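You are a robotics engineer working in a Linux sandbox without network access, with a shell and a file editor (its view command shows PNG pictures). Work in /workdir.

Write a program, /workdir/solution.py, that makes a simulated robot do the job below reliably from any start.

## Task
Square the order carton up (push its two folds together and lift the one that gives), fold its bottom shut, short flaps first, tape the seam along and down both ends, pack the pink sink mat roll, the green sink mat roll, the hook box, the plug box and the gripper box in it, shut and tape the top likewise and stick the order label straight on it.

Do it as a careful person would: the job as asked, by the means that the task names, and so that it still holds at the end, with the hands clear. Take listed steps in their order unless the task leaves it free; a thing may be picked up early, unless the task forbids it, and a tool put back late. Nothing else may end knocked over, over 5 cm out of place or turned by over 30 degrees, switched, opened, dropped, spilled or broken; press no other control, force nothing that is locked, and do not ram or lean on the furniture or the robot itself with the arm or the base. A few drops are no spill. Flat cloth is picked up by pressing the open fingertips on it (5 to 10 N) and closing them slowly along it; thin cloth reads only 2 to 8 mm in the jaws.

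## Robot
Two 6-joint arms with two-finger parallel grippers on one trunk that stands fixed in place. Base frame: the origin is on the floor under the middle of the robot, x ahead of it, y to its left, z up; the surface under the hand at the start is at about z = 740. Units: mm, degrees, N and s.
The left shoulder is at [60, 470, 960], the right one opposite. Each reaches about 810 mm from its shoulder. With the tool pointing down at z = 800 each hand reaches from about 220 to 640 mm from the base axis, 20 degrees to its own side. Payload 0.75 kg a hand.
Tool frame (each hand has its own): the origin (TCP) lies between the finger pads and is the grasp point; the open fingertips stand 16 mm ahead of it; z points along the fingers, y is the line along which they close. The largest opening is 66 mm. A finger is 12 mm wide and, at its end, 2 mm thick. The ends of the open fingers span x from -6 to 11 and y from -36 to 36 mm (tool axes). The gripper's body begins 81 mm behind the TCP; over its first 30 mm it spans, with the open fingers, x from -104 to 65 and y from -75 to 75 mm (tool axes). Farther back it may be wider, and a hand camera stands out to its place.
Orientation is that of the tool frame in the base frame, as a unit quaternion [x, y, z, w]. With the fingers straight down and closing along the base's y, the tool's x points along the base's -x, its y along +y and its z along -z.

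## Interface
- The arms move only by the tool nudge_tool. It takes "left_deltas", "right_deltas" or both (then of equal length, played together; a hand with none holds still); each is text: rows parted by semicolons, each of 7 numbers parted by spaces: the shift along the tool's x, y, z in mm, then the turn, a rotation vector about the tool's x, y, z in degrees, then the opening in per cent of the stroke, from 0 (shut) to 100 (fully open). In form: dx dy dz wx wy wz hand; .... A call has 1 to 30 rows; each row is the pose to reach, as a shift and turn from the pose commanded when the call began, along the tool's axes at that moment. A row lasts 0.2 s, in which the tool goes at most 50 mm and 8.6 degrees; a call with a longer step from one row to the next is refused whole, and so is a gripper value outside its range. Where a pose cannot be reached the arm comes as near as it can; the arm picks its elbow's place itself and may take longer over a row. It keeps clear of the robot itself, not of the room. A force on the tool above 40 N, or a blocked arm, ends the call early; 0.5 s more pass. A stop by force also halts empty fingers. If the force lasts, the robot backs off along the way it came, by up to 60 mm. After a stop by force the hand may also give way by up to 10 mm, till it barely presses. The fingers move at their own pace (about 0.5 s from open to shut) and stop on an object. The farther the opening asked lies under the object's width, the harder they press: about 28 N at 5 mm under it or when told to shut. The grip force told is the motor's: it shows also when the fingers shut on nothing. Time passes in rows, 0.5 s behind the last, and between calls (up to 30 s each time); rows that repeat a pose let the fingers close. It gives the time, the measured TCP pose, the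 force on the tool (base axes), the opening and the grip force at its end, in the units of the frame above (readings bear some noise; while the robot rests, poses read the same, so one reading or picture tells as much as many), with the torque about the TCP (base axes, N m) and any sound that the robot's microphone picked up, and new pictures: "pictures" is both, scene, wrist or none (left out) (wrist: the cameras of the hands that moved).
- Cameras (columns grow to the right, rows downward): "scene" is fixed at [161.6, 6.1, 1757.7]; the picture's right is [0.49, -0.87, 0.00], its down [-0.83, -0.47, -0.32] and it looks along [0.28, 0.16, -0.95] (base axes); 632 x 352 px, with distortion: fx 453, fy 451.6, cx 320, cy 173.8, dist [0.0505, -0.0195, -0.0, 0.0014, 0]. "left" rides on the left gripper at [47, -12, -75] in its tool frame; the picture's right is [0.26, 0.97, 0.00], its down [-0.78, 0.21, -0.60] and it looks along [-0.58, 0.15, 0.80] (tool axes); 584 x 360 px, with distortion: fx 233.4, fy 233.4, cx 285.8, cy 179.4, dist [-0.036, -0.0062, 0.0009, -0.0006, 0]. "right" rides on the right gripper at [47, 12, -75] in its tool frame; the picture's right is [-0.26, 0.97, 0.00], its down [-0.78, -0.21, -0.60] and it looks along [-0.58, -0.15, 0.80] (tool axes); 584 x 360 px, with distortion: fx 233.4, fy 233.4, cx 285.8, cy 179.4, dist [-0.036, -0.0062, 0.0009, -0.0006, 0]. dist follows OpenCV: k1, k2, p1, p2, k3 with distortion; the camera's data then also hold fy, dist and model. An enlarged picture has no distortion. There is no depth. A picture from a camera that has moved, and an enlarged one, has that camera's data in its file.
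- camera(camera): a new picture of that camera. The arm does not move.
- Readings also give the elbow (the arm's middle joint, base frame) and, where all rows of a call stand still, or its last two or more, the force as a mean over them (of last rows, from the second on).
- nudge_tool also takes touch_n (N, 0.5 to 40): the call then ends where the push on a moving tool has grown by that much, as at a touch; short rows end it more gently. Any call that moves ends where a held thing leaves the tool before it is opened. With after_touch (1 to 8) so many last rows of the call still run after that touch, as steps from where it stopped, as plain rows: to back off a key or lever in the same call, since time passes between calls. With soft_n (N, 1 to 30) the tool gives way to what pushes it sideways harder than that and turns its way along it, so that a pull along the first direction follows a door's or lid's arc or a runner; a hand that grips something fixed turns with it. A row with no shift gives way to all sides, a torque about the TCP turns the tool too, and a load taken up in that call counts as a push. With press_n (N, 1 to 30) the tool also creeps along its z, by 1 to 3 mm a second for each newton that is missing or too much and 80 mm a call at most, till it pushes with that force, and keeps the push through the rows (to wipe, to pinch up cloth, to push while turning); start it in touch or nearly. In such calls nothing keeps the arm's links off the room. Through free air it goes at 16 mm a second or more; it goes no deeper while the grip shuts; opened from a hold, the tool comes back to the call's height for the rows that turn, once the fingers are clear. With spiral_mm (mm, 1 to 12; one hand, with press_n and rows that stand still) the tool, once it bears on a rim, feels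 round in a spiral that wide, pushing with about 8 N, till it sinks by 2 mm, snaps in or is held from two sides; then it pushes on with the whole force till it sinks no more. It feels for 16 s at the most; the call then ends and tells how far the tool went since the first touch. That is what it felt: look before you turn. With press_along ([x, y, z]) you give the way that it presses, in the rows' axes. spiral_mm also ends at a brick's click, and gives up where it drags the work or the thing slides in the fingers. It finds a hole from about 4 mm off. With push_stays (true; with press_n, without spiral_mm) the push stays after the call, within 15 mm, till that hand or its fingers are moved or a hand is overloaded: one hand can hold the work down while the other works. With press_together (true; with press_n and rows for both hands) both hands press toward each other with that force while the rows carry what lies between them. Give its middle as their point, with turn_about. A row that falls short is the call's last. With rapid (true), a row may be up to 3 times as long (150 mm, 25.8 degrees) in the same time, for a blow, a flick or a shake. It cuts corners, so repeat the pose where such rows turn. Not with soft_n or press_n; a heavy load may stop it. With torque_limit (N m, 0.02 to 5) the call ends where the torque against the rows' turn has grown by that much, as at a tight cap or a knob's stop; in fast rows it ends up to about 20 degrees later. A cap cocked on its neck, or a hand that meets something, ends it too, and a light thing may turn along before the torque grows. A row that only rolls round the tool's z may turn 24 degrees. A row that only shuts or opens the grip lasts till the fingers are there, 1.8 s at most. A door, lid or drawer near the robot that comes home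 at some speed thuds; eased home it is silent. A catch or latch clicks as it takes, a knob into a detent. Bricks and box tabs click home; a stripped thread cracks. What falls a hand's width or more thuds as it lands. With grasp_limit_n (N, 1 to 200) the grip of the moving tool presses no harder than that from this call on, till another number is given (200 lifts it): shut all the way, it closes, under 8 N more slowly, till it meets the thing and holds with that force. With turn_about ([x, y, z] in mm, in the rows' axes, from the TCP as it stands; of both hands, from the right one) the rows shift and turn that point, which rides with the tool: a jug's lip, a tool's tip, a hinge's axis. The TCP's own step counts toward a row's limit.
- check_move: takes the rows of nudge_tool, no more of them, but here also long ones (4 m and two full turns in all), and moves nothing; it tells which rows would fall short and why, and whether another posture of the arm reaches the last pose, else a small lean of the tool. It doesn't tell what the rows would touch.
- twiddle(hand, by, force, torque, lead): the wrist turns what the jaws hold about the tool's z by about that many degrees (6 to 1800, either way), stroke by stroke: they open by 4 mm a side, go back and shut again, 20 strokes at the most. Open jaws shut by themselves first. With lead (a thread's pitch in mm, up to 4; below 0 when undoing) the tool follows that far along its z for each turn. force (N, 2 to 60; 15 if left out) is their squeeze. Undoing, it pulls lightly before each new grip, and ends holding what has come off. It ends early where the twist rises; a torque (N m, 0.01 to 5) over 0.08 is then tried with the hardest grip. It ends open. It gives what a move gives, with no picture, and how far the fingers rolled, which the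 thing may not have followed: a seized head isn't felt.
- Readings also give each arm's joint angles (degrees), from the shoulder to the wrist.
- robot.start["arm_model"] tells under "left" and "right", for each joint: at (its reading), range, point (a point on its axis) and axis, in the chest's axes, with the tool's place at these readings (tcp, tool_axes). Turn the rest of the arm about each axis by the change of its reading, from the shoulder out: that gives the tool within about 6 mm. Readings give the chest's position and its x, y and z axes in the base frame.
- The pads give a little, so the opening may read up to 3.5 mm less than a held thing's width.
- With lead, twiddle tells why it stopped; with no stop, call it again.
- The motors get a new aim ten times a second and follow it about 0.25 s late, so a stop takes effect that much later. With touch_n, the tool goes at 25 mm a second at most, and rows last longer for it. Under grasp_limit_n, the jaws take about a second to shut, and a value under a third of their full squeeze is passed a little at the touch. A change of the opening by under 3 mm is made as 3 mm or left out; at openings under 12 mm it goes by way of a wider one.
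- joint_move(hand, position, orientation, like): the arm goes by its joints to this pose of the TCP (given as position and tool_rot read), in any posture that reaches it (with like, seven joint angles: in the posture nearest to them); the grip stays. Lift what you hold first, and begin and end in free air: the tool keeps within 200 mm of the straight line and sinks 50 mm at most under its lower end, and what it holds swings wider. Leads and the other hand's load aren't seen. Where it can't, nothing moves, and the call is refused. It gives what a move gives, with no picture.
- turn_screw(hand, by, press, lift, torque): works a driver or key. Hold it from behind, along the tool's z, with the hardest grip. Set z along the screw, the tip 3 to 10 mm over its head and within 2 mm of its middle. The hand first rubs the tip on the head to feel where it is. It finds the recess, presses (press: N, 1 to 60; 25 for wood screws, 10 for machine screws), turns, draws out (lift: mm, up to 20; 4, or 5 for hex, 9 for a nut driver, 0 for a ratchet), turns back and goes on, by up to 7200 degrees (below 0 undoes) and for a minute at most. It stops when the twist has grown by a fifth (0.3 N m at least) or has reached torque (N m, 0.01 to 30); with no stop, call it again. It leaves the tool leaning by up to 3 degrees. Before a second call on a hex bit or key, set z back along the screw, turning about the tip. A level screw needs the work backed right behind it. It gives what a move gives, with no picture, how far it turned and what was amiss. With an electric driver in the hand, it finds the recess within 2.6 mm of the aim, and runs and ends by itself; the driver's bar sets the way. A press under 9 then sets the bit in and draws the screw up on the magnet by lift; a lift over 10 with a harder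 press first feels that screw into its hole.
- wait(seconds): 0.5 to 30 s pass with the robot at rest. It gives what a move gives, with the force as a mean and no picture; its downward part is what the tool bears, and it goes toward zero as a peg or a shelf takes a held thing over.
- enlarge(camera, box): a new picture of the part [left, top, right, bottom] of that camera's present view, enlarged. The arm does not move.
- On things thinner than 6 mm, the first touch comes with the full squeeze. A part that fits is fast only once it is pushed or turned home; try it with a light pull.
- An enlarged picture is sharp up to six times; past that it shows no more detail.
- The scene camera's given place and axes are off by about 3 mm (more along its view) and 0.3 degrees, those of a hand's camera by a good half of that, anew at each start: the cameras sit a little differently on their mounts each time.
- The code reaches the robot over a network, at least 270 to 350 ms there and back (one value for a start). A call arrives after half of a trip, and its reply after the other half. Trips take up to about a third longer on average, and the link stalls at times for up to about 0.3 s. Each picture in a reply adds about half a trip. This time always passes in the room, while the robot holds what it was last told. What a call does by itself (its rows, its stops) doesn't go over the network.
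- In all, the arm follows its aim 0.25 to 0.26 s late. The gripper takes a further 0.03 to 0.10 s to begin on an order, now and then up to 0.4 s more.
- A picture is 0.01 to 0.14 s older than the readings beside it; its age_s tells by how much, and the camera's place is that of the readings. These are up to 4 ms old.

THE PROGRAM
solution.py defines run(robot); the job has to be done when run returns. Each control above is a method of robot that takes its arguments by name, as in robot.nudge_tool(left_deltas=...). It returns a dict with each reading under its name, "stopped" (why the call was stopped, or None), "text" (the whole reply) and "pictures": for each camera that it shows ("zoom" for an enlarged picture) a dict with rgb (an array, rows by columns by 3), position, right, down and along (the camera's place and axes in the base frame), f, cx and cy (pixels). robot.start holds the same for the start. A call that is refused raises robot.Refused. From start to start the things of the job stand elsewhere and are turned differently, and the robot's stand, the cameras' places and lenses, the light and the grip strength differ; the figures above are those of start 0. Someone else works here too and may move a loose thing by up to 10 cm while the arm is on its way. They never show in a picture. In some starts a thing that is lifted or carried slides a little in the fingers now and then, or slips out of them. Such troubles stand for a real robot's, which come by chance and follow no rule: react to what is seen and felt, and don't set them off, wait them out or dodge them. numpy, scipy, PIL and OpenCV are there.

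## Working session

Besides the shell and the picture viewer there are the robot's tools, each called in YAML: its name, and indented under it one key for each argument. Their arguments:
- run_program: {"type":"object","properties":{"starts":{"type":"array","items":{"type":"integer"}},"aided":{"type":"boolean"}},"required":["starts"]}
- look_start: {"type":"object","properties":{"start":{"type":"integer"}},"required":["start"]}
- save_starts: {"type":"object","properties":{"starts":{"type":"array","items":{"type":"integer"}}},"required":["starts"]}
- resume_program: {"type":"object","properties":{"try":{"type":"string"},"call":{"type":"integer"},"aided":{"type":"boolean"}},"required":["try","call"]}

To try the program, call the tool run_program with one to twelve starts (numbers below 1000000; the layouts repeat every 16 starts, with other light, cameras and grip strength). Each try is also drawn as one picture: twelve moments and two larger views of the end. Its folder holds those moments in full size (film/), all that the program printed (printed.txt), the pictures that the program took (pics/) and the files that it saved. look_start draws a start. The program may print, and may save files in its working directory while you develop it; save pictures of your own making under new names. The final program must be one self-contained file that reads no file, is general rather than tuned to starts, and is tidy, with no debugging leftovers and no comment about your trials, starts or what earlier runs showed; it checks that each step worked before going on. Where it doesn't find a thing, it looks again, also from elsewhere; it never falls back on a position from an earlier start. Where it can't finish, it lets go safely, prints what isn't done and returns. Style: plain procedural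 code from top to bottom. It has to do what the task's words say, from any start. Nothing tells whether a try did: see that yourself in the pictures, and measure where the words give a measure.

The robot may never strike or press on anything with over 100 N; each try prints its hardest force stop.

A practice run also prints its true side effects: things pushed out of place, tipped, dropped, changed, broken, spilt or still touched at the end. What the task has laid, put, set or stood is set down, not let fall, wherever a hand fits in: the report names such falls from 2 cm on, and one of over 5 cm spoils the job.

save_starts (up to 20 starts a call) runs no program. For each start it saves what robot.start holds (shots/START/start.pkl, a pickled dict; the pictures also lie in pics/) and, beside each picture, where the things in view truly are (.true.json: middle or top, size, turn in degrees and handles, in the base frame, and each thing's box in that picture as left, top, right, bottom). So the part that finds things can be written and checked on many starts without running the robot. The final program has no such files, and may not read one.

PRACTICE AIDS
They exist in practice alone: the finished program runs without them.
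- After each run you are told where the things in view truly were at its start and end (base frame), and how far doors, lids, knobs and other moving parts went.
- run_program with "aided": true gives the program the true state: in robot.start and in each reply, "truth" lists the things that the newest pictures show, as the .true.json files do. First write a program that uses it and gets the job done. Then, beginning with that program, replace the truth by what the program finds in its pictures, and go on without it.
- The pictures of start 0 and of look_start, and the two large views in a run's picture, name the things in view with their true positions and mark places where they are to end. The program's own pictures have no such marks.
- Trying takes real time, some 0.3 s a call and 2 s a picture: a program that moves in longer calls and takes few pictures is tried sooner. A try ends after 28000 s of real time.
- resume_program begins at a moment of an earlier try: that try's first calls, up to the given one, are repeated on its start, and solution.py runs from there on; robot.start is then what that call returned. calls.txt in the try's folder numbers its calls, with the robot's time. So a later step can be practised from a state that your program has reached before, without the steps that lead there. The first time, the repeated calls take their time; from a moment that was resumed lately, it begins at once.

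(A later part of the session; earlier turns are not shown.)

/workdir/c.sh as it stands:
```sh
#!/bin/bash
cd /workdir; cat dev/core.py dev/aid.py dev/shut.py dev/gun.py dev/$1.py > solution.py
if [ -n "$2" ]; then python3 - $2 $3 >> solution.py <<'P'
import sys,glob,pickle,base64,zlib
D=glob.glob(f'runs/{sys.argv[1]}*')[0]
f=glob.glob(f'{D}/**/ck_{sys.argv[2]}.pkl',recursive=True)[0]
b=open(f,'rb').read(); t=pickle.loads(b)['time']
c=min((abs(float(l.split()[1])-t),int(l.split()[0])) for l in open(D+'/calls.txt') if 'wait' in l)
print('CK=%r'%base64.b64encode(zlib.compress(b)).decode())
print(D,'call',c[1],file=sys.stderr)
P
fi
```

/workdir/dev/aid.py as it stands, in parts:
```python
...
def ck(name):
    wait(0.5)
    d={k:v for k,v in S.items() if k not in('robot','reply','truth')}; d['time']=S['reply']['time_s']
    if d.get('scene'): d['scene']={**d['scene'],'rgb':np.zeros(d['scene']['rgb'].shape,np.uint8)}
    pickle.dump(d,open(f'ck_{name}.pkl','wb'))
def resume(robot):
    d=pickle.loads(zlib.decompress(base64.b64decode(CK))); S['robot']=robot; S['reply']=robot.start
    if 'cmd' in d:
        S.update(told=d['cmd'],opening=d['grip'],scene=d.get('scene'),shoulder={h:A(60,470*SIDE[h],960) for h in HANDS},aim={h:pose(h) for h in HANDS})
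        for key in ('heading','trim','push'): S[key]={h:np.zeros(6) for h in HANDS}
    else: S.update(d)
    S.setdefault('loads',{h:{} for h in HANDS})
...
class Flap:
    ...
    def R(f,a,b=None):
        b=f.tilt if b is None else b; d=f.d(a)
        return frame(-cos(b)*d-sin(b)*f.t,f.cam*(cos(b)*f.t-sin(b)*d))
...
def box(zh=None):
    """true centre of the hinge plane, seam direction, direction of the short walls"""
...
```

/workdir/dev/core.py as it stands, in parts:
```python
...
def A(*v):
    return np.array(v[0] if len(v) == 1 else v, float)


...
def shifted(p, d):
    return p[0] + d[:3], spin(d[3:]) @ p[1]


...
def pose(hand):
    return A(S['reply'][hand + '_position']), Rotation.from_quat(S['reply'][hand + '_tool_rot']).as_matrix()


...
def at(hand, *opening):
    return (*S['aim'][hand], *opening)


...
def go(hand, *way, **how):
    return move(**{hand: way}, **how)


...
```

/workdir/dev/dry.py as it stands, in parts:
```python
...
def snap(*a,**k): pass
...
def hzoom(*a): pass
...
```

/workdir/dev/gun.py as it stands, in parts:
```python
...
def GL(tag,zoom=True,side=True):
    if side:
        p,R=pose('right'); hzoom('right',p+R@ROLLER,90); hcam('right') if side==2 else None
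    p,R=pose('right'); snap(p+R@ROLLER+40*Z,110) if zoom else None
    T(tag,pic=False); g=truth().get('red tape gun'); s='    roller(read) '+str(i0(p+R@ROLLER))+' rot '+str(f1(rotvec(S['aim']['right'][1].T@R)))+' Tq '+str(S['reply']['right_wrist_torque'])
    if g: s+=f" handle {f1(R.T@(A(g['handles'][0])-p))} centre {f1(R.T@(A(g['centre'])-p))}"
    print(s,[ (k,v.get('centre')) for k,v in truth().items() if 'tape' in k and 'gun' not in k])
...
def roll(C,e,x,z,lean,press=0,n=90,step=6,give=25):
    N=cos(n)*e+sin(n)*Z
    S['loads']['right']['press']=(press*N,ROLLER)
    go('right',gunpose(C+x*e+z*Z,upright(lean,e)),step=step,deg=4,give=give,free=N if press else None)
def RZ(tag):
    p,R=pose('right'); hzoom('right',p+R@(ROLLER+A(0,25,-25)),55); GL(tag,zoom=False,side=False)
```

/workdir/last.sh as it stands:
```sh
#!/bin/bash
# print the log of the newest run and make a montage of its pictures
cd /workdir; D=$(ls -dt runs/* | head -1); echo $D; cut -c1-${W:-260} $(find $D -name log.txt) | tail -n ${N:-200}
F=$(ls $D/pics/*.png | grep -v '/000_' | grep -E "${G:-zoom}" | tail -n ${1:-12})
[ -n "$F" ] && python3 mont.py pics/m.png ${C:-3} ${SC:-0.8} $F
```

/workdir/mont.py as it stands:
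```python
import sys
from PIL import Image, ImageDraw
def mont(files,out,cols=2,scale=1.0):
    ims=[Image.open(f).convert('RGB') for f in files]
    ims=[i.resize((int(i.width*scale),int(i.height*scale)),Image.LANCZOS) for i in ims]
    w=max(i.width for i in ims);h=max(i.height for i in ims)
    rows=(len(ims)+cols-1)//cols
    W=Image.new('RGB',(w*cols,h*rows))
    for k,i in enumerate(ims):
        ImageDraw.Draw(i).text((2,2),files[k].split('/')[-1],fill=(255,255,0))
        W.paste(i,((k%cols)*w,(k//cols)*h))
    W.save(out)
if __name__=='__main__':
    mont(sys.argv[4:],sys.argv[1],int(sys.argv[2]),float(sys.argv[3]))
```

View /workdir/pics/m.png

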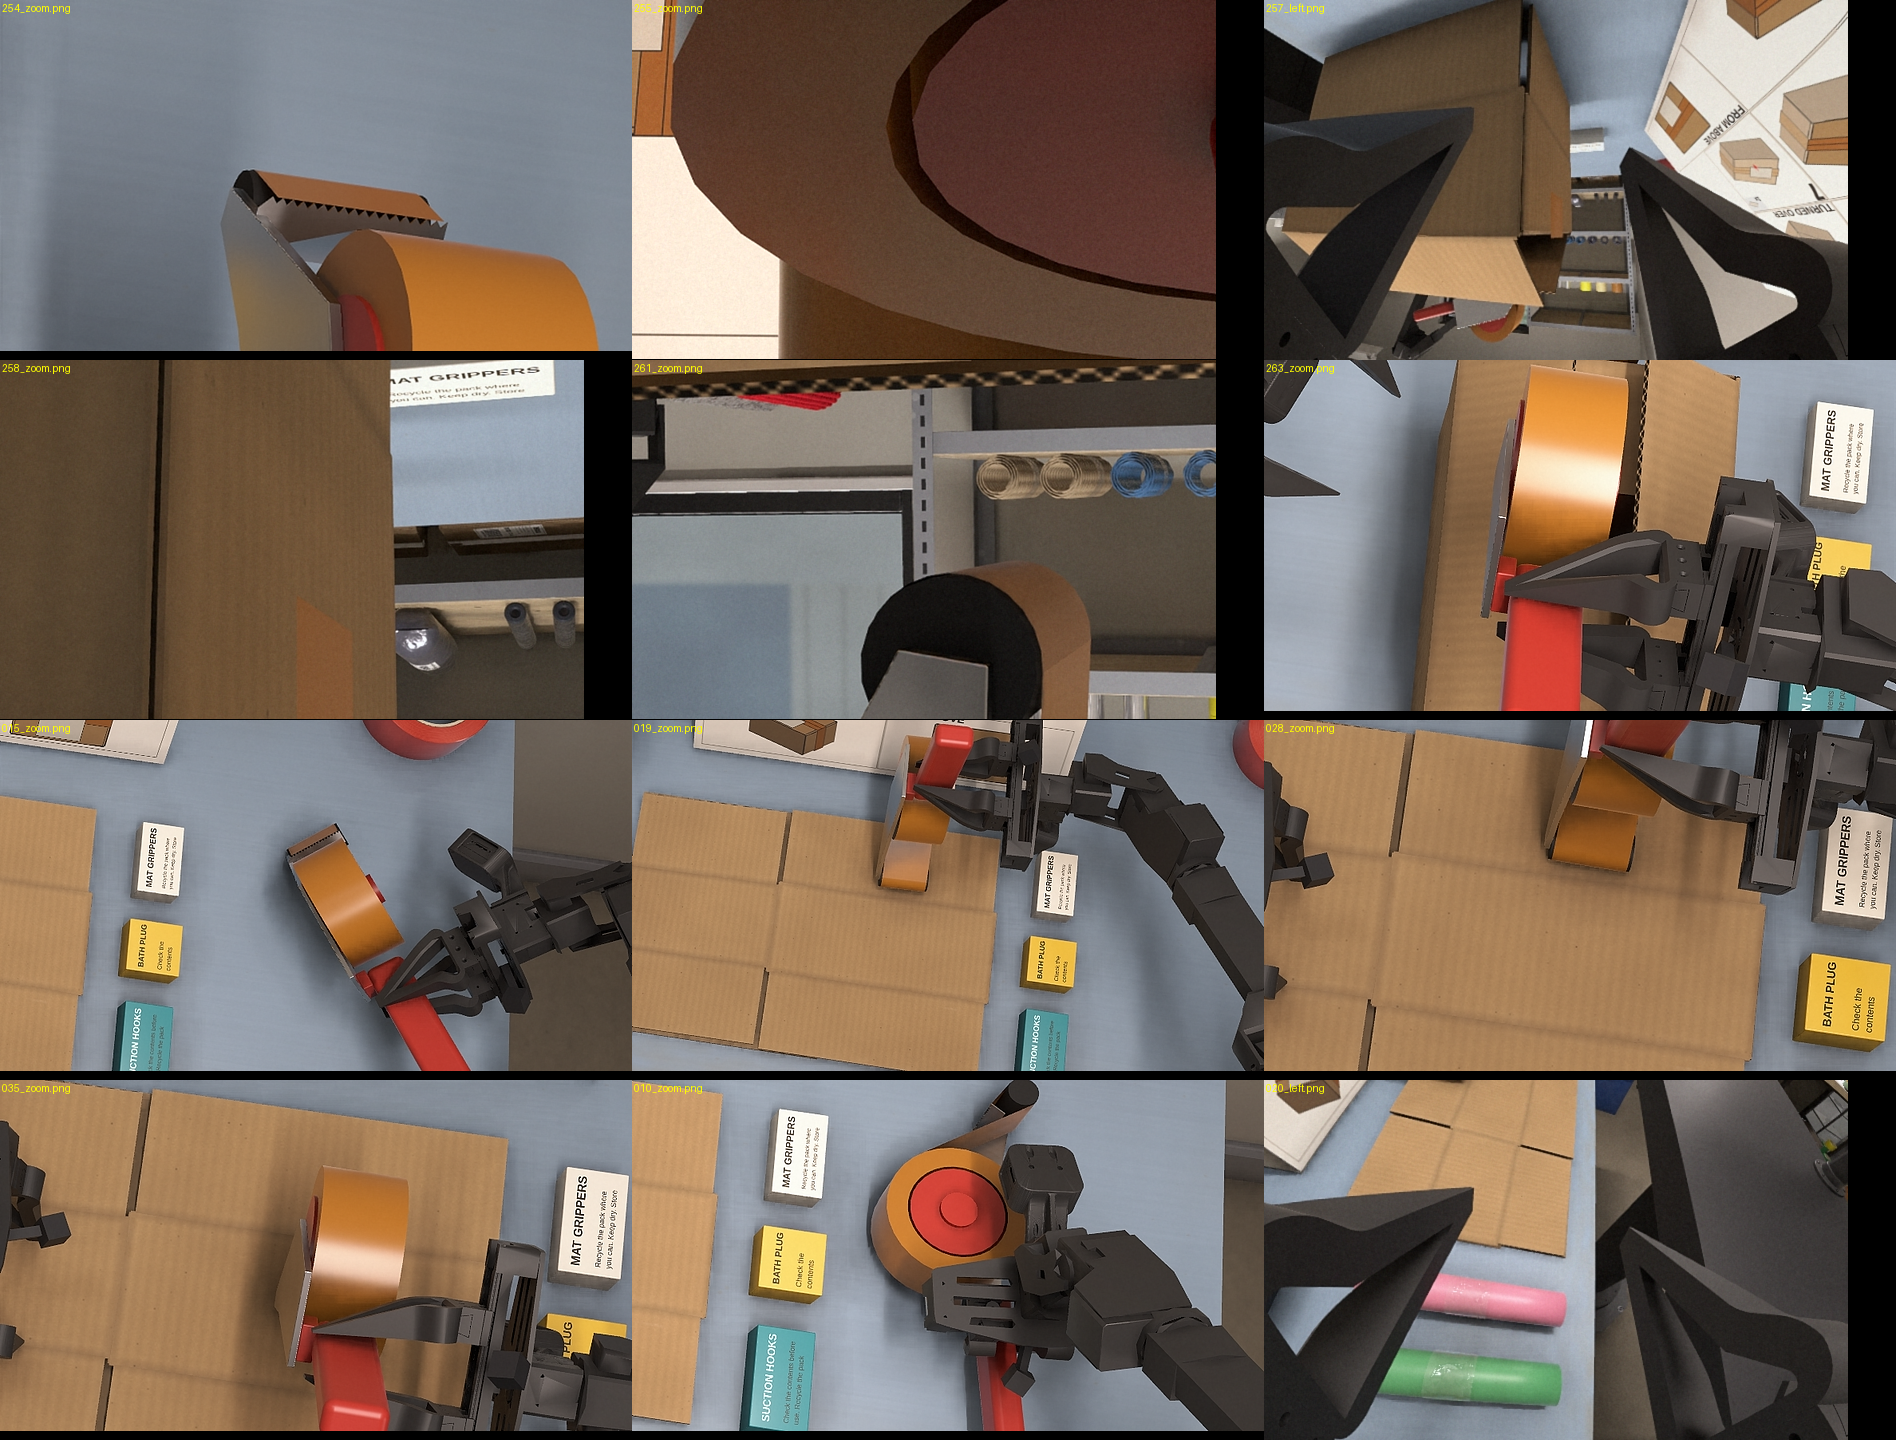

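```bash
cd /workdir; cut -c1-200 runs/041*/log.txt | sed 's/|l p[^|]*|r/|r/; s/||.*//'; ls runs/041*/pics/*.png; python3 mont.py pics/m.png 4 0.8 $(ls runs/041*/pics/*.png | grep -v 000_); grep -v '^ *$' runs/041*/calls.txt | tail -40 | cut -c1-150
```

```text
mid t=315 |r p[542,-14,1116] m[-1,2,7] u[0,0,0] F[5,0,-8] w22 
    roller(read) [521, -17, 926] rot [0.5, 0.6, 1.4] Tq [0.03, -0.64, -0.04] handle [42.1, -0.8, -6.1] centre [-50.4, 19.8, -0.2] []
edge t=318 |r p[541,-15,1158] m[-2,1,11] u[0,0,0] F[-1,-1,-7] w22 
    roller(read) [523, -16, 968] rot [0.1, 1.0, 0.5] Tq [0.11, 0.09, 0.08] handle [42.0, 0.9, -6.4] centre [-51.9, 19.0, 0.1] []
over t=319 |r p[522,-2,1141] m[-14,14,0] u[0,0,0] F[12,6,-2] w22 
    roller(read) [477, -8, 955] rot [1.9, 0.3, 3.8] Tq [-0.09, -0.02, 0.06] handle [42.2, 0.2, -6.6] centre [-50.8, 18.8, 0.0] []
top t=323 |r p[493,-5,1131] m[-16,13,2] u[0,0,0] F[7,3,6] w22 
    roller(read) [448, -10, 945] rot [2.2, 0.6, 3.5] Tq [-0.15, 0.35, 0.08] handle [42.6, 0.3, -6.0] centre [-50.7, 16.5, -1.9] []
lift1 t=326 |r p[492,-5,1131] m[-17,13,2] u[0,0,0] F[6,3,5] w22 
lift2 t=329 |r p[491,-4,1130] m[-18,14,1] u[0,0,0] F[6,2,6] w22 
hold t=334 |r p[490,-4,1129] m[-18,14,0] u[0,0,0] F[4,1,3] w22 
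x20 t=338 |r p[413,-12,1132] m[-15,9,1] u[0,0,0] F[6,3,4] w22 
    roller(read) [383, -16, 943] rot [2.1, 0.8, 4.2] Tq [0.06, 0.17, 0.05] handle [43.4, -0.3, -3.9] centre [-49.9, 15.5, -4.2] []
x-50 t=342 |r p[292,-20,1134] m[-15,5,5] u[0,0,0] F[4,2,6] w22 
    roller(read) [311, -19, 944] rot [1.2, 1.5, 4.4] Tq [0.05, -0.2, 0.02] handle [43.3, -1.1, -4.9] centre [-49.6, 15.6, -6.1] []
x-120 t=348 |r p[147,-29,1078] m[-15,1,-20] u[0,0,0] F[4,5,-6] w22 
    roller(read) [233, -34, 907] rot [2.5, -0.6, 8.4] Tq [0.01, 0.23, 0.07] handle [44.4, -0.5, -4.8] centre [-49.1, 14.6, -7.5] []
runs/041_start15/pics/219_zoom.png
runs/041_start15/pics/224_zoom.png
runs/041_start15/pics/226_zoom.png
runs/041_start15/pics/228_zoom.png
runs/041_start15/pics/231_zoom.png
runs/041_start15/pics/232_zoom.png
runs/041_start15/pics/235_zoom.png
runs/041_start15/pics/237_zoom.png
runs/041_start15/pics/242_zoom.png
runs/041_start15/pics/243_zoom.png
runs/041_start15/pics/245_zoom.png
runs/041_start15/pics/247_zoom.png
runs/041_start15/pics/248_zoom.png
161 299.5 s nudge_tool
162 299.9 s enlarge
163 300.4 s enlarge
164 300.9 s enlarge
165 305.2 s nudge_tool
166 306.5 s nudge_tool
167 307.6 s nudge_tool
168 307.9 s enlarge
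169 308.3 s camera
170 308.9 s enlarge
171 310.4 s wait
172 310.7 s enlarge
173 312.5 s nudge_tool
174 313.5 s nudge_tool
175 315.3 s nudge_tool
176 315.7 s enlarge
177 317.7 s nudge_tool
178 318.0 s enlarge
179 319.4 s nudge_tool
180 319.8 s enlarge
181 321.2 s nudge_tool
182 322.7 s nudge_tool
183 323.0 s enlarge
184 323.4 s enlarge
185 324.9 s wait
186 326.3 s nudge_tool
187 326.6 s enlarge
188 328.6 s nudge_tool
189 328.9 s enlarge
190 332.5 s nudge_tool
191 334.5 s nudge_tool
192 337.5 s nudge_tool
193 337.9 s enlarge
194 338.5 s enlarge
195 342.5 s nudge_tool
196 342.8 s enlarge
197 347.6 s nudge_tool
198 347.9 s enlarge
199 348.4 s enlarge
200 349.9 s wait
```

View /workdir/pics/m.png

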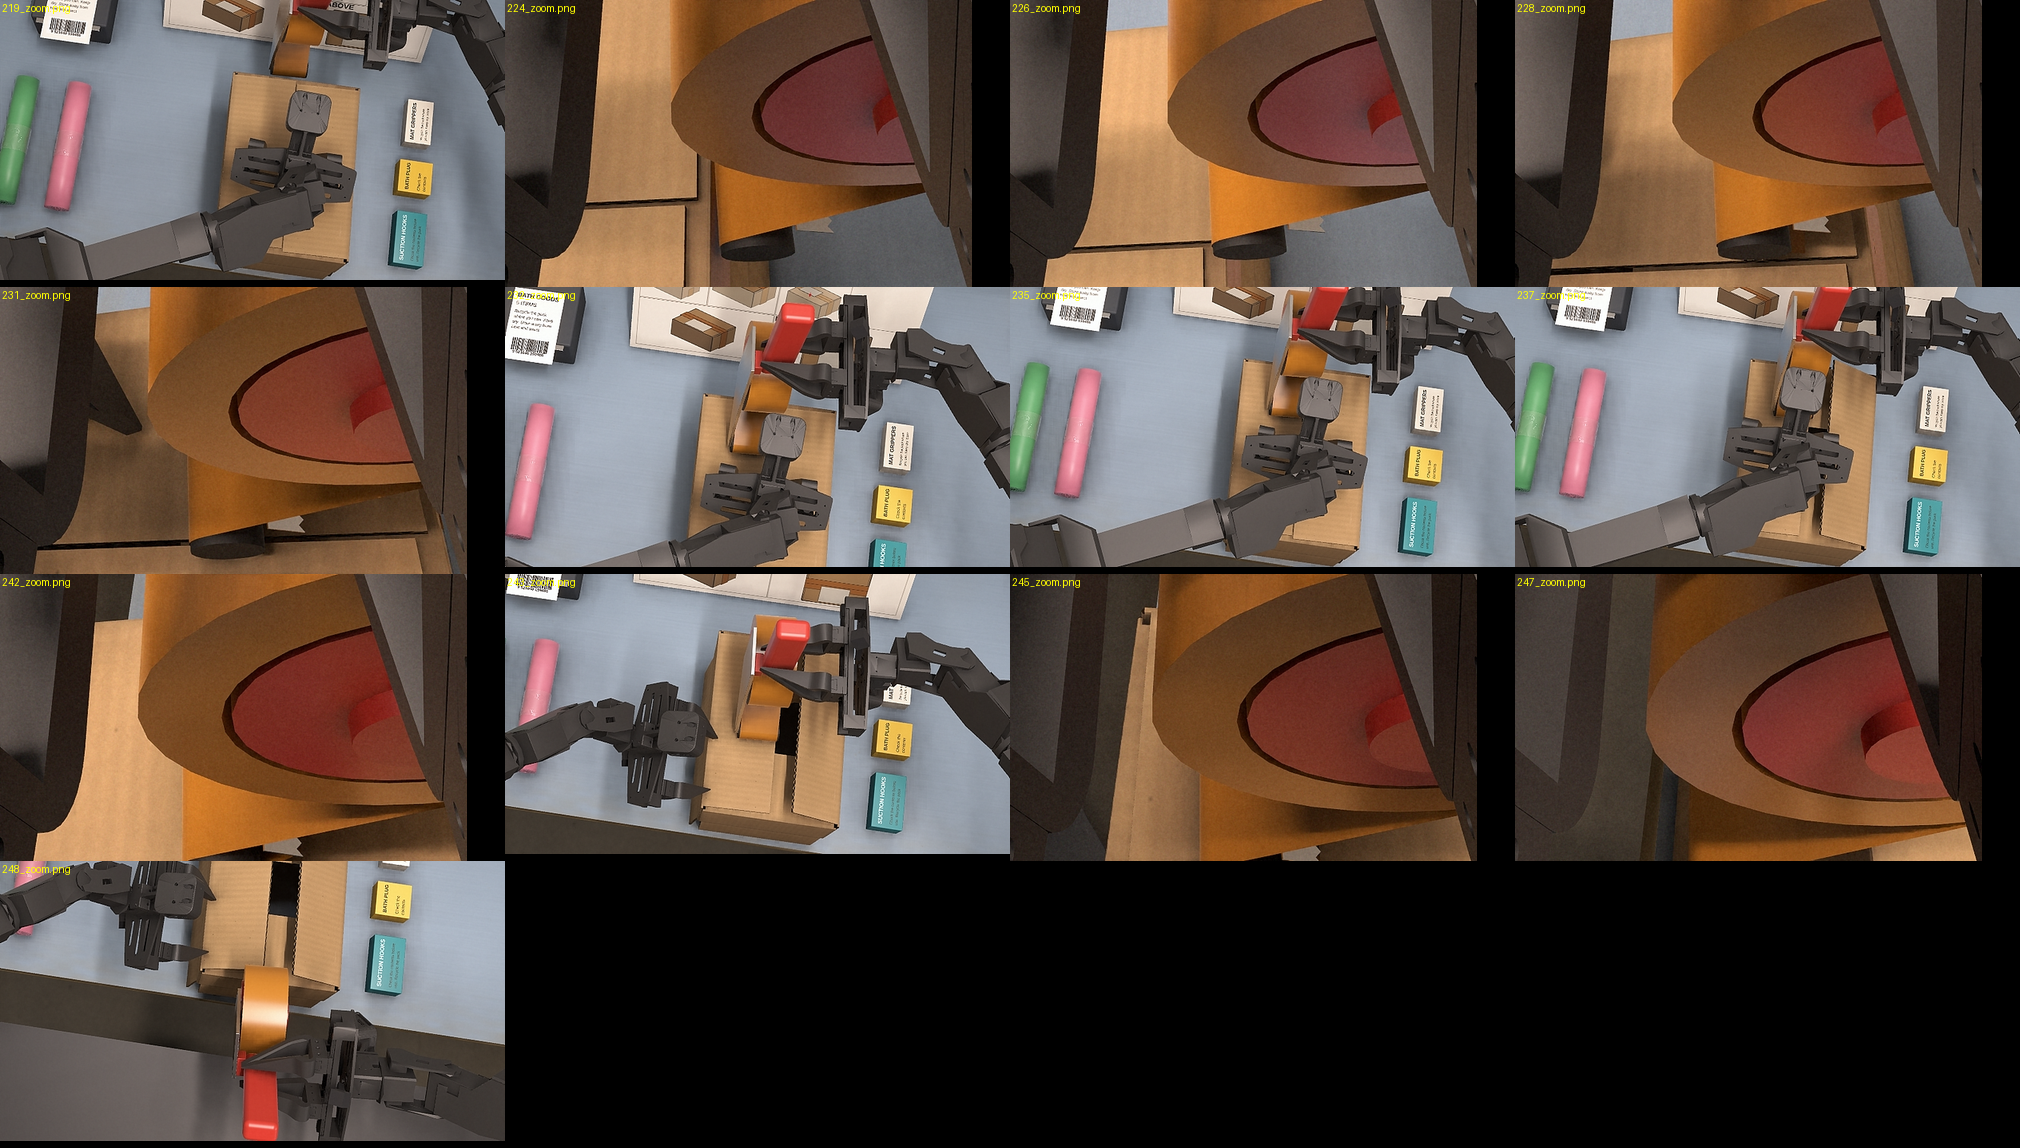

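```bash
cd /workdir; cat > dev/e29.py <<'E'
def run(robot):
    resume(robot)
    C,e,t=box(); C=C+6*Z-6*t
    for x,z,l,p,n in ((-136,-64,70,3,180),(-150,-64,65,0,180),(-170,-30,50,0,180),(-170,10,40,0,180),(-170,40,30,0,180),(-170,70,20,0,180),(-170,100,10,0,180),(-170,130,0,0,180),(-120,150,0,0,180)):
        roll(C,e,x,z,l,p,n); p,R=pose('right'); hzoom('right',p+R@(ROLLER+A(0,25,-25)),75); GL(f'{x},{z},{l}',zoom=False,side=False)
    snap(C-120*e,70)
    go('right',shifted(at('right'),A(60,-150,0,0,0,0)),step=10); snap(C-120*e,100); GL('side',zoom=False,side=False)
E
./c.sh e29 045 m
```

```text
runs/045_start15 call 232
```

resume_program:
  try: "045_start15"
  call: 232
  aided: true

```text
start 15: the program ran to its end; ended at 411 s after 22 calls; force stops 0; side effects: order carton front bottom is still touched; order gun is still touched; picture: runs/048_start15/film.png
truly, at the start (base frame, mm): sink mat roll middle [410.0, 310.0, 760.0], turned 0.0 degrees; order carton inside top [395.0, 120.0, 828.0], turned -90.0 degrees; sink mat roll middle [410.0, 385.0, 760.0], turned 0.0 degrees; hook box middle [345.0, -230.0, 757.0], turned 0.0 degrees; plug box middle [440.0, -230.0, 757.0], turned 0.0 degrees; gripper box middle [530.0, -230.0, 755.0], turned 0.0 degrees; order label middle [620.0, 330.0, 815.0], turned -90.0 degrees; order carton left bottom flap middle [350.0, 155.0, 749.0], turned to 0.0 degrees (shut 90.0, open 0.0); order carton back bottom flap middle [346.0, -50.0, 752.0], turned to 0.0 degrees (shut 90.0, open 0.0); order carton left wall middle [440.0, 155.0, 749.0], turned to 2.0 degrees (shut 90.0, open 0.0); order carton front bottom flap middle [346.0, 120.0, 742.0], turned to 0.0 degrees (shut 90.0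, open 0.0); order carton back wall middle [440.0, -50.0, 752.0], turned to 178.0 degrees (shut 90.0, open 0.0); order carton left top flap middle [530.0, 155.0, 749.0], turned to 0.0 degrees (shut 90.0, open 0.0); order carton back top flap middle [534.0, -50.0, 752.0], turned to 0.0 degrees (shut 90.0, open 0.0); order carton front top flap middle [534.0, 120.0, 742.0], turned to 0.0 degrees (shut 90.0, open 0.0); label feeder middle [646.0, 330.0, 777.0], turned -90.0 degrees
truly, at the end (base frame, mm): order carton middle [390.0, 57.0, 876.0], turned -178.0 degrees; sink mat roll middle [413.0, 302.0, 760.0], turned 0.0 degrees; order carton inside top [394.0, -30.0, 921.0], turned -178.0 degrees; sink mat roll middle [410.0, 385.0, 760.0], turned 0.0 degrees; hook box middle [345.0, -230.0, 757.0], turned 0.0 degrees; plug box middle [440.0, -230.0, 757.0], turned 0.0 degrees; gripper box middle [530.0, -230.0, 755.0], turned 0.0 degrees; order label middle [620.0, 330.0, 815.0], turned -90.0 degrees; order carton front bottom flap middle [392.0, 13.0, 927.0], turned to 90.0 degrees (shut 90.0, open 0.0); red tape gun middle [380.0, -185.0, 1216.0], turned 125.0 degrees; order carton left bottom flap middle [470.0, -26.0, 923.0], turned to 89.8 degrees (shut 90.0, open 0.0); order carton right bottom flap middle [313.0, -35.0, 923.0], turned to 89.8 degrees (shut 90.0, open 0.0); order carton back bottom flap middle [392.0, -74.0, 927.0], turned to 90.1 degrees (shut 90.0, open 0.0); order carton front top flap middle [390.0, 55.0, 783.0], turned to 2.2 degrees (shut 90.0, open 0.0); order carton right wall middle [270.0, -35.0, 876.0], turned to 88.5 degrees (shut 90.0, open 0.0); order carton back wall middle [393.0, -117.0, 876.0], turned to 91.5 degrees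 (shut 90.0, open 0.0)
truly, parts that move: order carton left bottom flap turns from 90 (shut) to 0 (open) degrees: 0 at the start, 0 to 89.9 on the way, 89.8 at the end; order carton back bottom flap turns from 90 (shut) to 0 (open) degrees: 0 at the start, 0 to 90.2 on the way, 90.1 at the end; order carton left wall turns from 90 (shut) to 0 (open) degrees: 2 at the start, 2 to 88.5 on the way, 88.5 at the end; order carton front bottom flap turns from 90 (shut) to 0 (open) degrees: 0 at the start, 0 to 90 on the way, 90 at the end; order carton back wall turns from 90 (shut) to 0 (open) degrees: 178 at the start, 91.5 to 178 on the way, 91.5 at the end; order carton left top flap turns from 90 (shut) to 0 (open) degrees: 0 at the start, 0 to 0 on the way, 0 at the end; order carton back top flap turns from 90 (shut) to 0 (open) degrees: 0 at the start, 0 to 0 on the way, 0 at the end; order carton front top flap turns from 90 (shut) to 0 (open) degrees: 0 at the start, 0 to 2.2 on the way, 2.2 at the end
```

```bash
cd /workdir; N=80 ./last.sh 12 | sed 's/|l p.*|r/|r/; s/||.*//'
```

```text
runs/048_start15
-136,-64,70 t=380 |r p[92,-42,959] m[1,0,-2] u[-7,1,-3] F[-1,-1,-10] w22 
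    roller(read) [258, -41, 864] rot [-0.1, -0.2, -0.1] Tq [0.09, 0.32, -0.02] handle [45.4, 1.1, -9.6] centre [-48.4, 15.8, -3.5] []
-150,-64,65 t=382 |r p[80,-43,975] m[-6,0,1] u[-1,1,-4] F[1,4,-9] w22 
    roller(read) [234, -38, 863] rot [0.5, 1.0, 1.2] Tq [0.12, 0.26, 0.08] handle [44.8, 1.2, -9.1] centre [-48.7, 15.9, -4.1] []
-170,-30,50 t=386 |r p[96,-42,1044] m[-3,0,-1] u[2,1,-3] F[0,0,-9] w22 
    roller(read) [219, -41, 898] rot [0.7, 0.5, 0.1] Tq [0.09, 0.23, 0.07] handle [44.4, 0.7, -8.3] centre [-48.6, 14.9, -3.1] []
-170,10,40 t=390 |r p[127,-41,1103] m[0,1,-1] u[2,0,-2] F[0,0,-8] w22 
    roller(read) [222, -42, 938] rot [0.4, -0.1, 0.1] Tq [0.07, 0.23, 0.06] handle [44.6, -0.4, -8.4] centre [-48.6, 14.5, -2.8] []
   >> heard: snap
-170,40,30 t=393 |r p[156,-40,1148] m[0,0,0] u[2,1,-2] F[0,0,-8] w22 
    roller(read) [222, -43, 969] rot [0.1, -0.3, -0.1] Tq [0.13, 0.18, 0.02] handle [43.4, 0.1, -8.1] centre [-49.4, 14.8, -2.6] []
-170,70,20 t=396 |r p[188,-39,1186] m[0,0,-1] u[3,0,0] F[-2,-3,-6] w22 
    roller(read) [221, -43, 998] rot [-0.1, -0.4, 0.4] Tq [0.0, 0.19, -0.06] handle [43.8, 0.1, -6.9] centre [-50.5, 14.4, -1.8] []
-170,100,10 t=399 |r p[222,-38,1220] m[0,0,0] u[2,1,0] F[-4,-3,-7] w22 
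    roller(read) [223, -43, 1029] rot [0.3, -0.2, -0.2] Tq [0.06, 0.15, -0.09] handle [43.0, 1.0, -6.7] centre [-50.9, 14.9, -2.5] []
-170,130,0 t=402 |r p[256,-36,1247] m[1,0,0] u[1,0,0] F[-5,-4,-7] w22 
    roller(read) [223, -41, 1059] rot [-0.2, 0.1, 0.1] Tq [0.07, 0.07, -0.01] handle [43.4, 1.6, -6.6] centre [-50.6, 15.8, -2.1] []
-120,150,0 t=405 |r p[304,-35,1268] m[0,0,1] u[1,1,-1] F[-5,-3,-7] w22 
    roller(read) [270, -40, 1080] rot [-0.5, 0.2, 0.6] Tq [0.03, 0.06, -0.04] handle [43.1, 1.9, -6.5] centre [-50.7, 16.0, -1.2] []
side t=410 |r p[365,-185,1266] m[0,0,0] u[0,0,0] F[-5,-1,-6] w22 
    roller(read) [332, -190, 1079] rot [-0.1, 0.2, 0.1] Tq [-0.07, 0.06, -0.05] handle [43.5, 1.0, -5.9] centre [-50.5, 15.2, -0.7] []
```

View /workdir/pics/m.png

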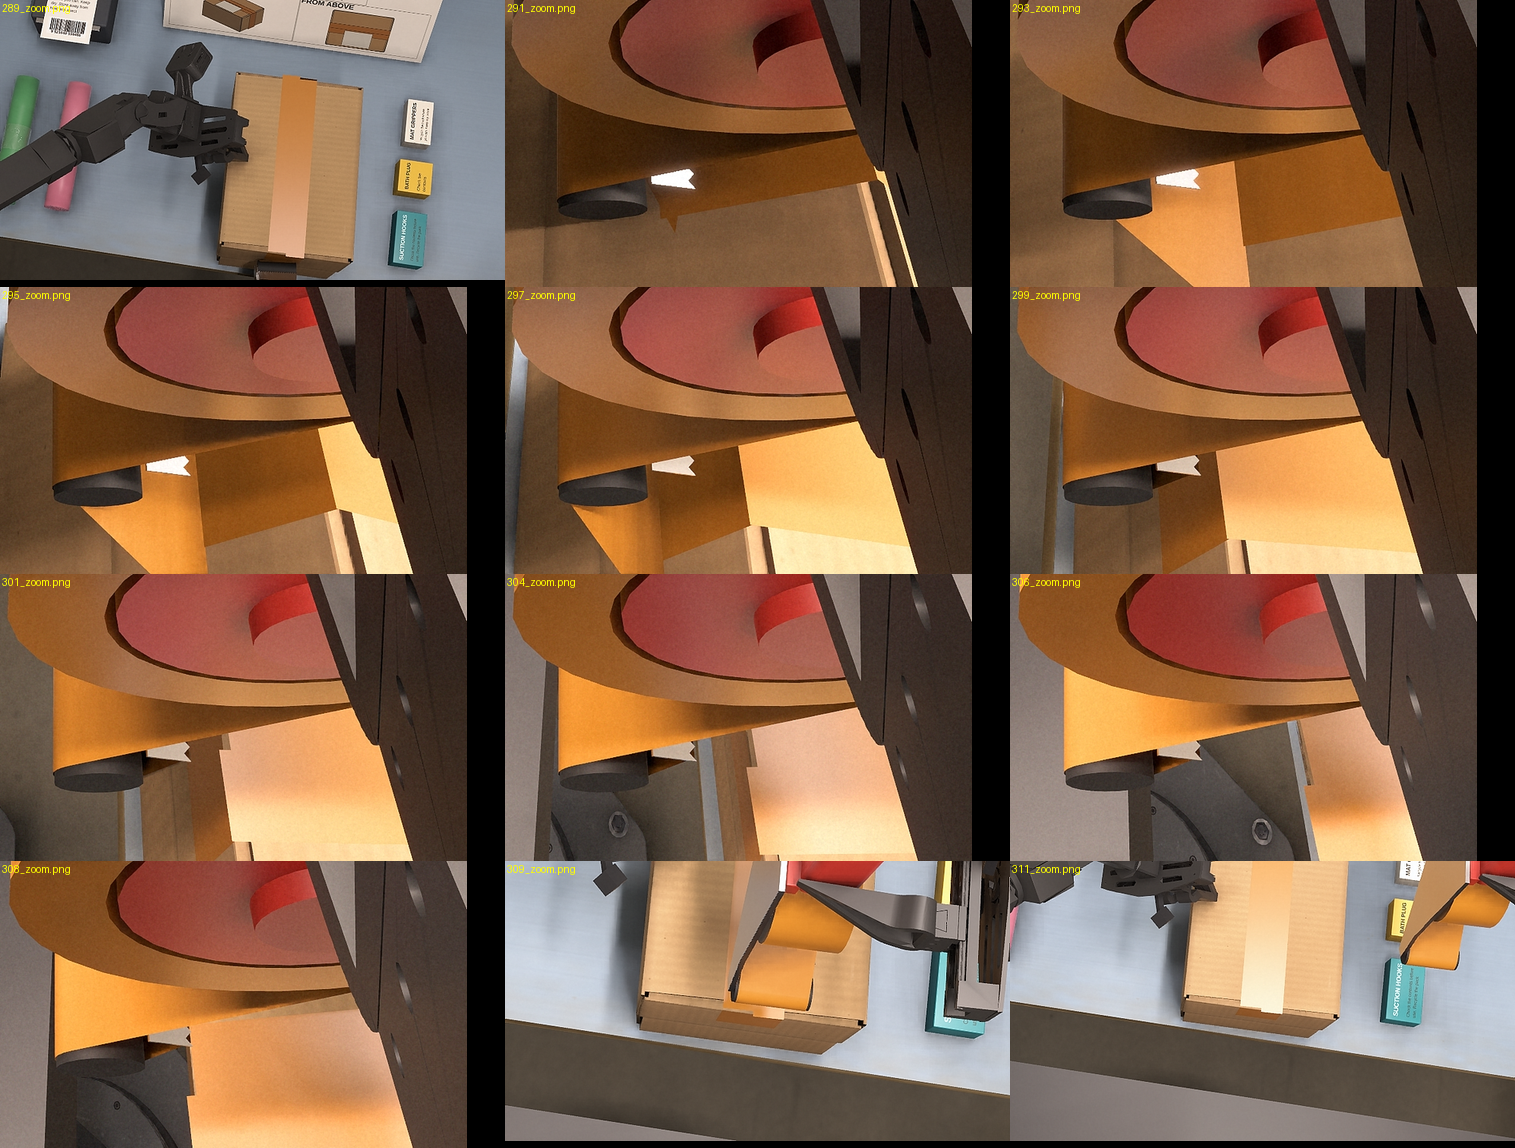

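```bash
cd /workdir
cat > dev/e28.py <<'E'
def run(robot):
    resume(robot)
    C,e,t=box(); C=C+6*Z-6*t
    for x,z,l,p,n in ((-127,12,50,3,90),(-134,6,50,1,135),(-139,-4,50,0,180),(-135,-8,50,3,180),(-135,-18,50,3,180),(-135,-30,50,3,180),(-135,-30,58,3,180),(-135,-32,66,3,180),(-135,-34,74,3,180),(-135,-36,80,3,180)):
        roll(C,e,x,z,l,p,n); RZ(f'{x},{z},{l}')
E
./c.sh e28 044 l
```

```text
runs/044_start15 call 216
```

resume_program:
  try: "044_start15"
  call: 216
  aided: true

```text
start 15: the program ran to its end; ended at 381 s after 21 calls; force stops 0; side effects: order carton front bottom is still touched; order gun is still touched; picture: runs/049_start15/film.png
truly, at the start (base frame, mm): sink mat roll middle [410.0, 310.0, 760.0], turned 0.0 degrees; order carton inside top [395.0, 120.0, 828.0], turned -90.0 degrees; sink mat roll middle [410.0, 385.0, 760.0], turned 0.0 degrees; hook box middle [345.0, -230.0, 757.0], turned 0.0 degrees; plug box middle [440.0, -230.0, 757.0], turned 0.0 degrees; gripper box middle [530.0, -230.0, 755.0], turned 0.0 degrees; order label middle [620.0, 330.0, 815.0], turned -90.0 degrees; order carton left bottom flap middle [350.0, 155.0, 749.0], turned to 0.0 degrees (shut 90.0, open 0.0); order carton back bottom flap middle [346.0, -50.0, 752.0], turned to 0.0 degrees (shut 90.0, open 0.0); order carton left wall middle [440.0, 155.0, 749.0], turned to 2.0 degrees (shut 90.0, open 0.0); order carton front bottom flap middle [346.0, 120.0, 742.0], turned to 0.0 degrees (shut 90.0, open 0.0); order carton back wall middle [440.0, -50.0, 752.0], turned to 178.0 degrees (shut 90.0, open 0.0); order carton left top flap middle [530.0, 155.0, 749.0], turned to 0.0 degrees (shut 90.0, open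 0.0); order carton back top flap middle [534.0, -50.0, 752.0], turned to 0.0 degrees (shut 90.0, open 0.0); order carton front top flap middle [534.0, 120.0, 742.0], turned to 0.0 degrees (shut 90.0, open 0.0); label feeder middle [646.0, 330.0, 777.0], turned -90.0 degrees
truly, at the end (base frame, mm): order carton middle [390.0, 56.0, 876.0], turned -178.0 degrees; sink mat roll middle [413.0, 302.0, 760.0], turned 0.0 degrees; order carton inside top [393.0, -30.0, 921.0], turned -178.0 degrees; sink mat roll middle [410.0, 385.0, 760.0], turned 0.0 degrees; hook box middle [345.0, -230.0, 757.0], turned 0.0 degrees; plug box middle [440.0, -230.0, 757.0], turned 0.0 degrees; gripper box middle [530.0, -230.0, 755.0], turned 0.0 degrees; order label middle [620.0, 330.0, 815.0], turned -90.0 degrees; order carton front bottom flap middle [392.0, 13.0, 927.0], turned to 90.0 degrees (shut 90.0, open 0.0); red tape gun middle [130.0, -48.0, 962.0], turned 3.0 degrees; order carton left bottom flap middle [470.0, -27.0, 923.0], turned to 89.9 degrees (shut 90.0, open 0.0); order carton right bottom flap middle [313.0, -34.0, 923.0], turned to 89.9 degrees (shut 90.0, open 0.0); order carton back bottom flap middle [391.0, -74.0, 927.0], turned to 90.2 degrees (shut 90.0, open 0.0); order carton left wall middle [513.0, -26.0, 876.0], turned to 88.5 degrees (shut 90.0, open 0.0); order carton front top flap middle [390.0, 54.0, 783.0], turned to 2.5 degrees (shut 90.0, open 0.0); order carton right wall middle [269.0, -35.0, 876.0], turned to 88.5 degrees (shut 90.0, open 0.0)
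truly, parts that move: order carton left bottom flap turns from 90 (shut) to 0 (open) degrees: 0 at the start, 0 to 90 on the way, 89.9 at the end; order carton back bottom flap turns from 90 (shut) to 0 (open) degrees: 0 at the start, 0 to 90.2 on the way, 90.2 at the end; order carton left wall turns from 90 (shut) to 0 (open) degrees: 2 at the start, 2 to 88.5 on the way, 88.5 at the end; order carton front bottom flap turns from 90 (shut) to 0 (open) degrees: 0 at the start, 0 to 90 on the way, 90 at the end; order carton back wall turns from 90 (shut) to 0 (open) degrees: 178 at the start, 91.5 to 178 on the way, 91.5 at the end; order carton left top flap turns from 90 (shut) to 0 (open) degrees: 0 at the start, 0 to 0 on the way, 0 at the end; order carton back top flap turns from 90 (shut) to 0 (open) degrees: 0 at the start, 0 to 0 on the way, 0 at the end; order carton front top flap turns from 90 (shut) to 0 (open) degrees: 0 at the start, 0 to 2.5 on the way, 2.5 at the end
```

```bash
cd /workdir; N=80 ./last.sh 10 | sed 's/|l p.*|r/|r/; s/||.*//'
```

```text
runs/049_start15
-127,12,50 t=363 |r p[140,-40,1088] m[-2,1,1] u[0,1,5] F[3,5,-5] w22 
    roller(read) [263, -40, 942] rot [0.1, 0.1, -0.1] Tq [0.01, 0.26, 0.03] handle [42.9, -1.8, -8.5] centre [-50.5, 16.4, -2.7] []
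-134,6,50 t=364 |r p[137,-42,1088] m[2,0,7] u[-4,1,1] F[2,-1,-1] w22 
    roller(read) [264, -38, 946] rot [-0.8, 0.8, -1.8] Tq [-0.17, 0.34, -0.01] handle [43.9, -1.0, -8.6] centre [-49.7, 16.5, -2.6] []
-139,-4,50 t=366 |r p[125,-41,1076] m[-5,0,4] u[0,1,-4] F[1,0,-2] w22 
    roller(read) [248, -41, 929] rot [0.1, 0.1, -0.1] Tq [-0.16, 0.3, -0.03] handle [43.0, -1.5, -8.4] centre [-50.3, 16.7, -2.6] []
-135,-8,50 t=368 |r p[132,-41,1067] m[-1,0,0] u[0,1,-3] F[-5,2,-1] w22 
    roller(read) [258, -40, 923] rot [0.1, 0.3, -0.9] Tq [-0.08, 0.86, -0.04] handle [43.4, -0.1, -8.4] centre [-50.7, 14.5, -3.8] []
-135,-18,50 t=369 |r p[135,-42,1057] m[2,-1,0] u[0,1,-3] F[-3,1,-1] w22 
    roller(read) [259, -42, 912] rot [-0.4, -0.2, -0.4] Tq [-0.11, 0.81, -0.04] handle [43.3, 0.4, -7.8] centre [-50.4, 14.3, -4.2] []
-135,-30,50 t=371 |r p[136,-41,1046] m[3,0,1] u[0,1,-4] F[-2,0,0] w22 
    roller(read) [260, -42, 900] rot [-0.2, -0.3, -0.2] Tq [-0.13, 0.66, -0.06] handle [43.7, 0.3, -7.7] centre [-50.6, 13.8, -4.0] []
-135,-30,58 t=374 |r p[118,-42,1026] m[4,0,-1] u[0,2,-3] F[-2,0,0] w22 
    roller(read) [259, -42, 898] rot [-0.2, -0.1, 0.2] Tq [-0.17, 0.61, -0.09] handle [43.4, 1.4, -8.3] centre [-50.8, 13.4, -5.1] []
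-135,-32,66 t=376 |r p[101,-42,1005] m[4,0,1] u[0,1,-4] F[-2,1,-2] w22 
    roller(read) [259, -41, 897] rot [0.1, 0.1, 0.4] Tq [-0.16, 0.69, 0.05] handle [43.9, 0.8, -8.3] centre [-50.3, 13.9, -5.6] []
   >> heard: rip
-135,-34,74 t=378 |r p[86,-45,978] m[1,-1,0] u[0,3,-4] F[-3,2,0] w22 
    roller(read) [257, -42, 894] rot [-0.1, 0.1, 0.3] Tq [-0.13, 0.71, 0.11] handle [43.3, 1.6, -7.8] centre [-51.0, 14.5, -6.3] []
-135,-36,80 t=380 |r p[78,-43,958] m[1,0,-1] u[0,3,-4] F[-3,1,0] w22 
    roller(read) [257, -40, 892] rot [0.0, 0.4, 0.2] Tq [-0.18, 0.62, -0.02] handle [43.9, 1.6, -7.9] centre [-50.6, 13.6, -6.9] []
```

View /workdir/pics/m.png

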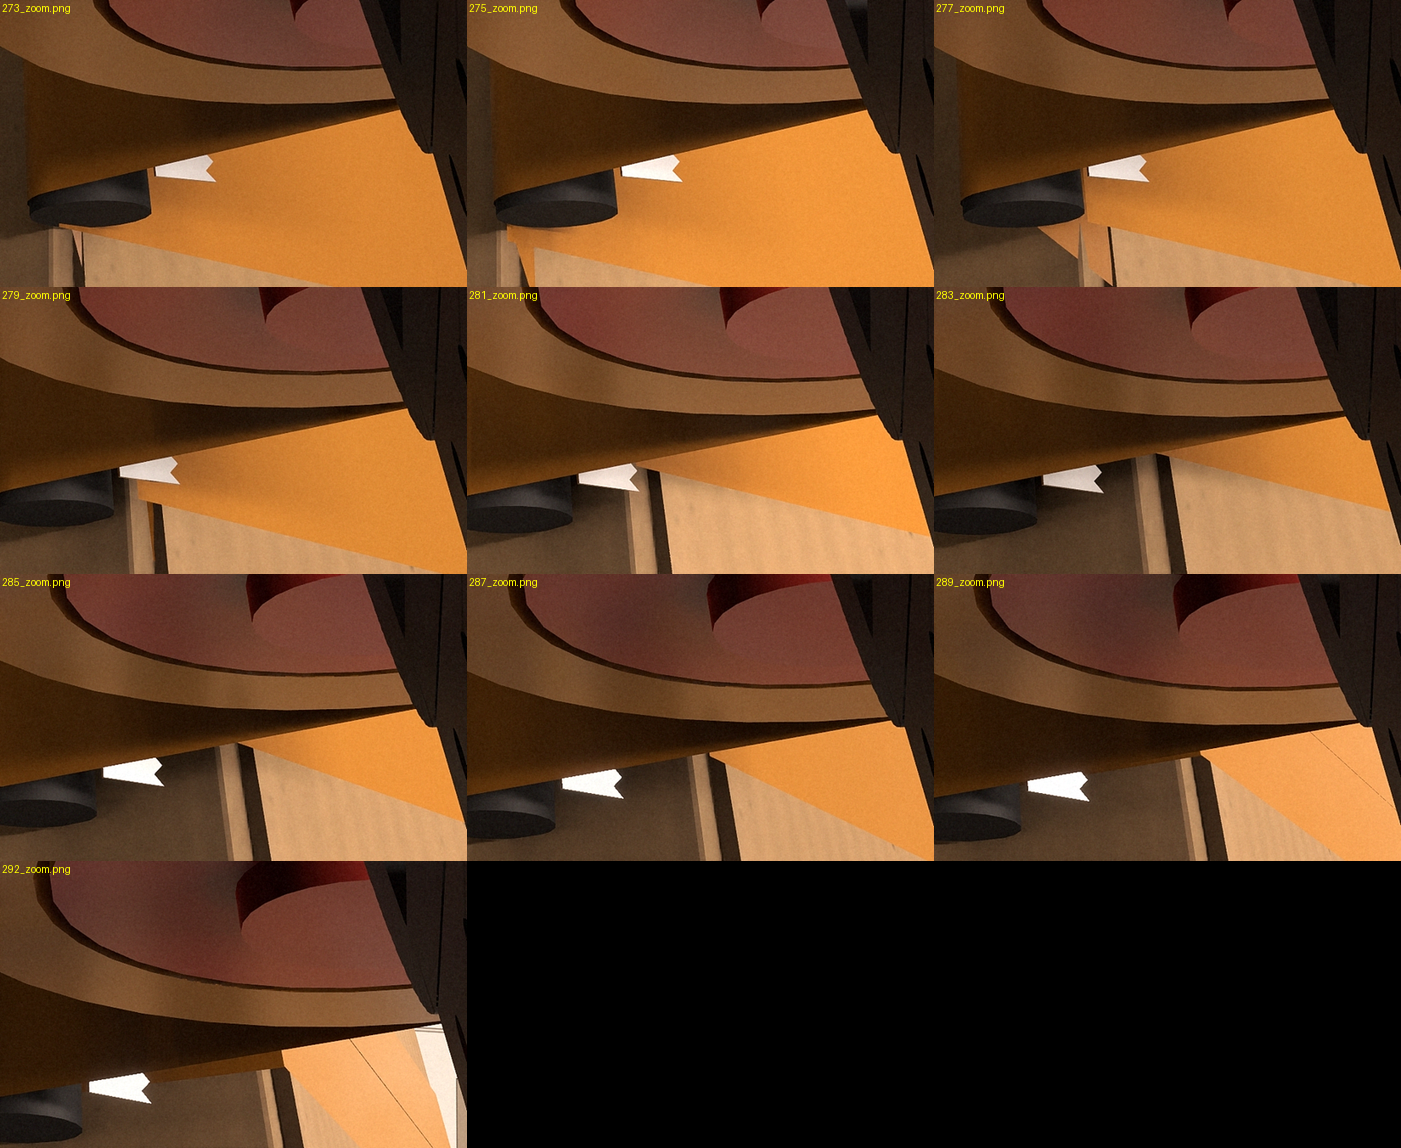

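```bash
cd /workdir; cat > dev/e28.py <<'E'
def run(robot):
    resume(robot)
    C,e,t=box(); C=C+6*Z-6*t
    for x,z,l,p,n in ((-127,12,52,3,90),(-138,8,52,0,135),(-139,-4,52,0,180),(-135,-12,52,3,180),(-135,-28,52,3,180)):
        roll(C,e,x,z,l,p,n)
    RZ('a'); ck('m')
    for x,z,l,p,n in ((-135,-32,52,4,180),(-135,-35,52,5,180),(-135,-38,52,6,180),(-135,-41,52,7,180),(-135,-44,58,7,180),(-135,-46,64,7,180),(-135,-48,70,7,180)):
        roll(C,e,x,z,l,p,n); RZ(f'{x},{z},{l},{p}')
E
./c.sh e28 044 l
```

```text
runs/044_start15 call 216
```

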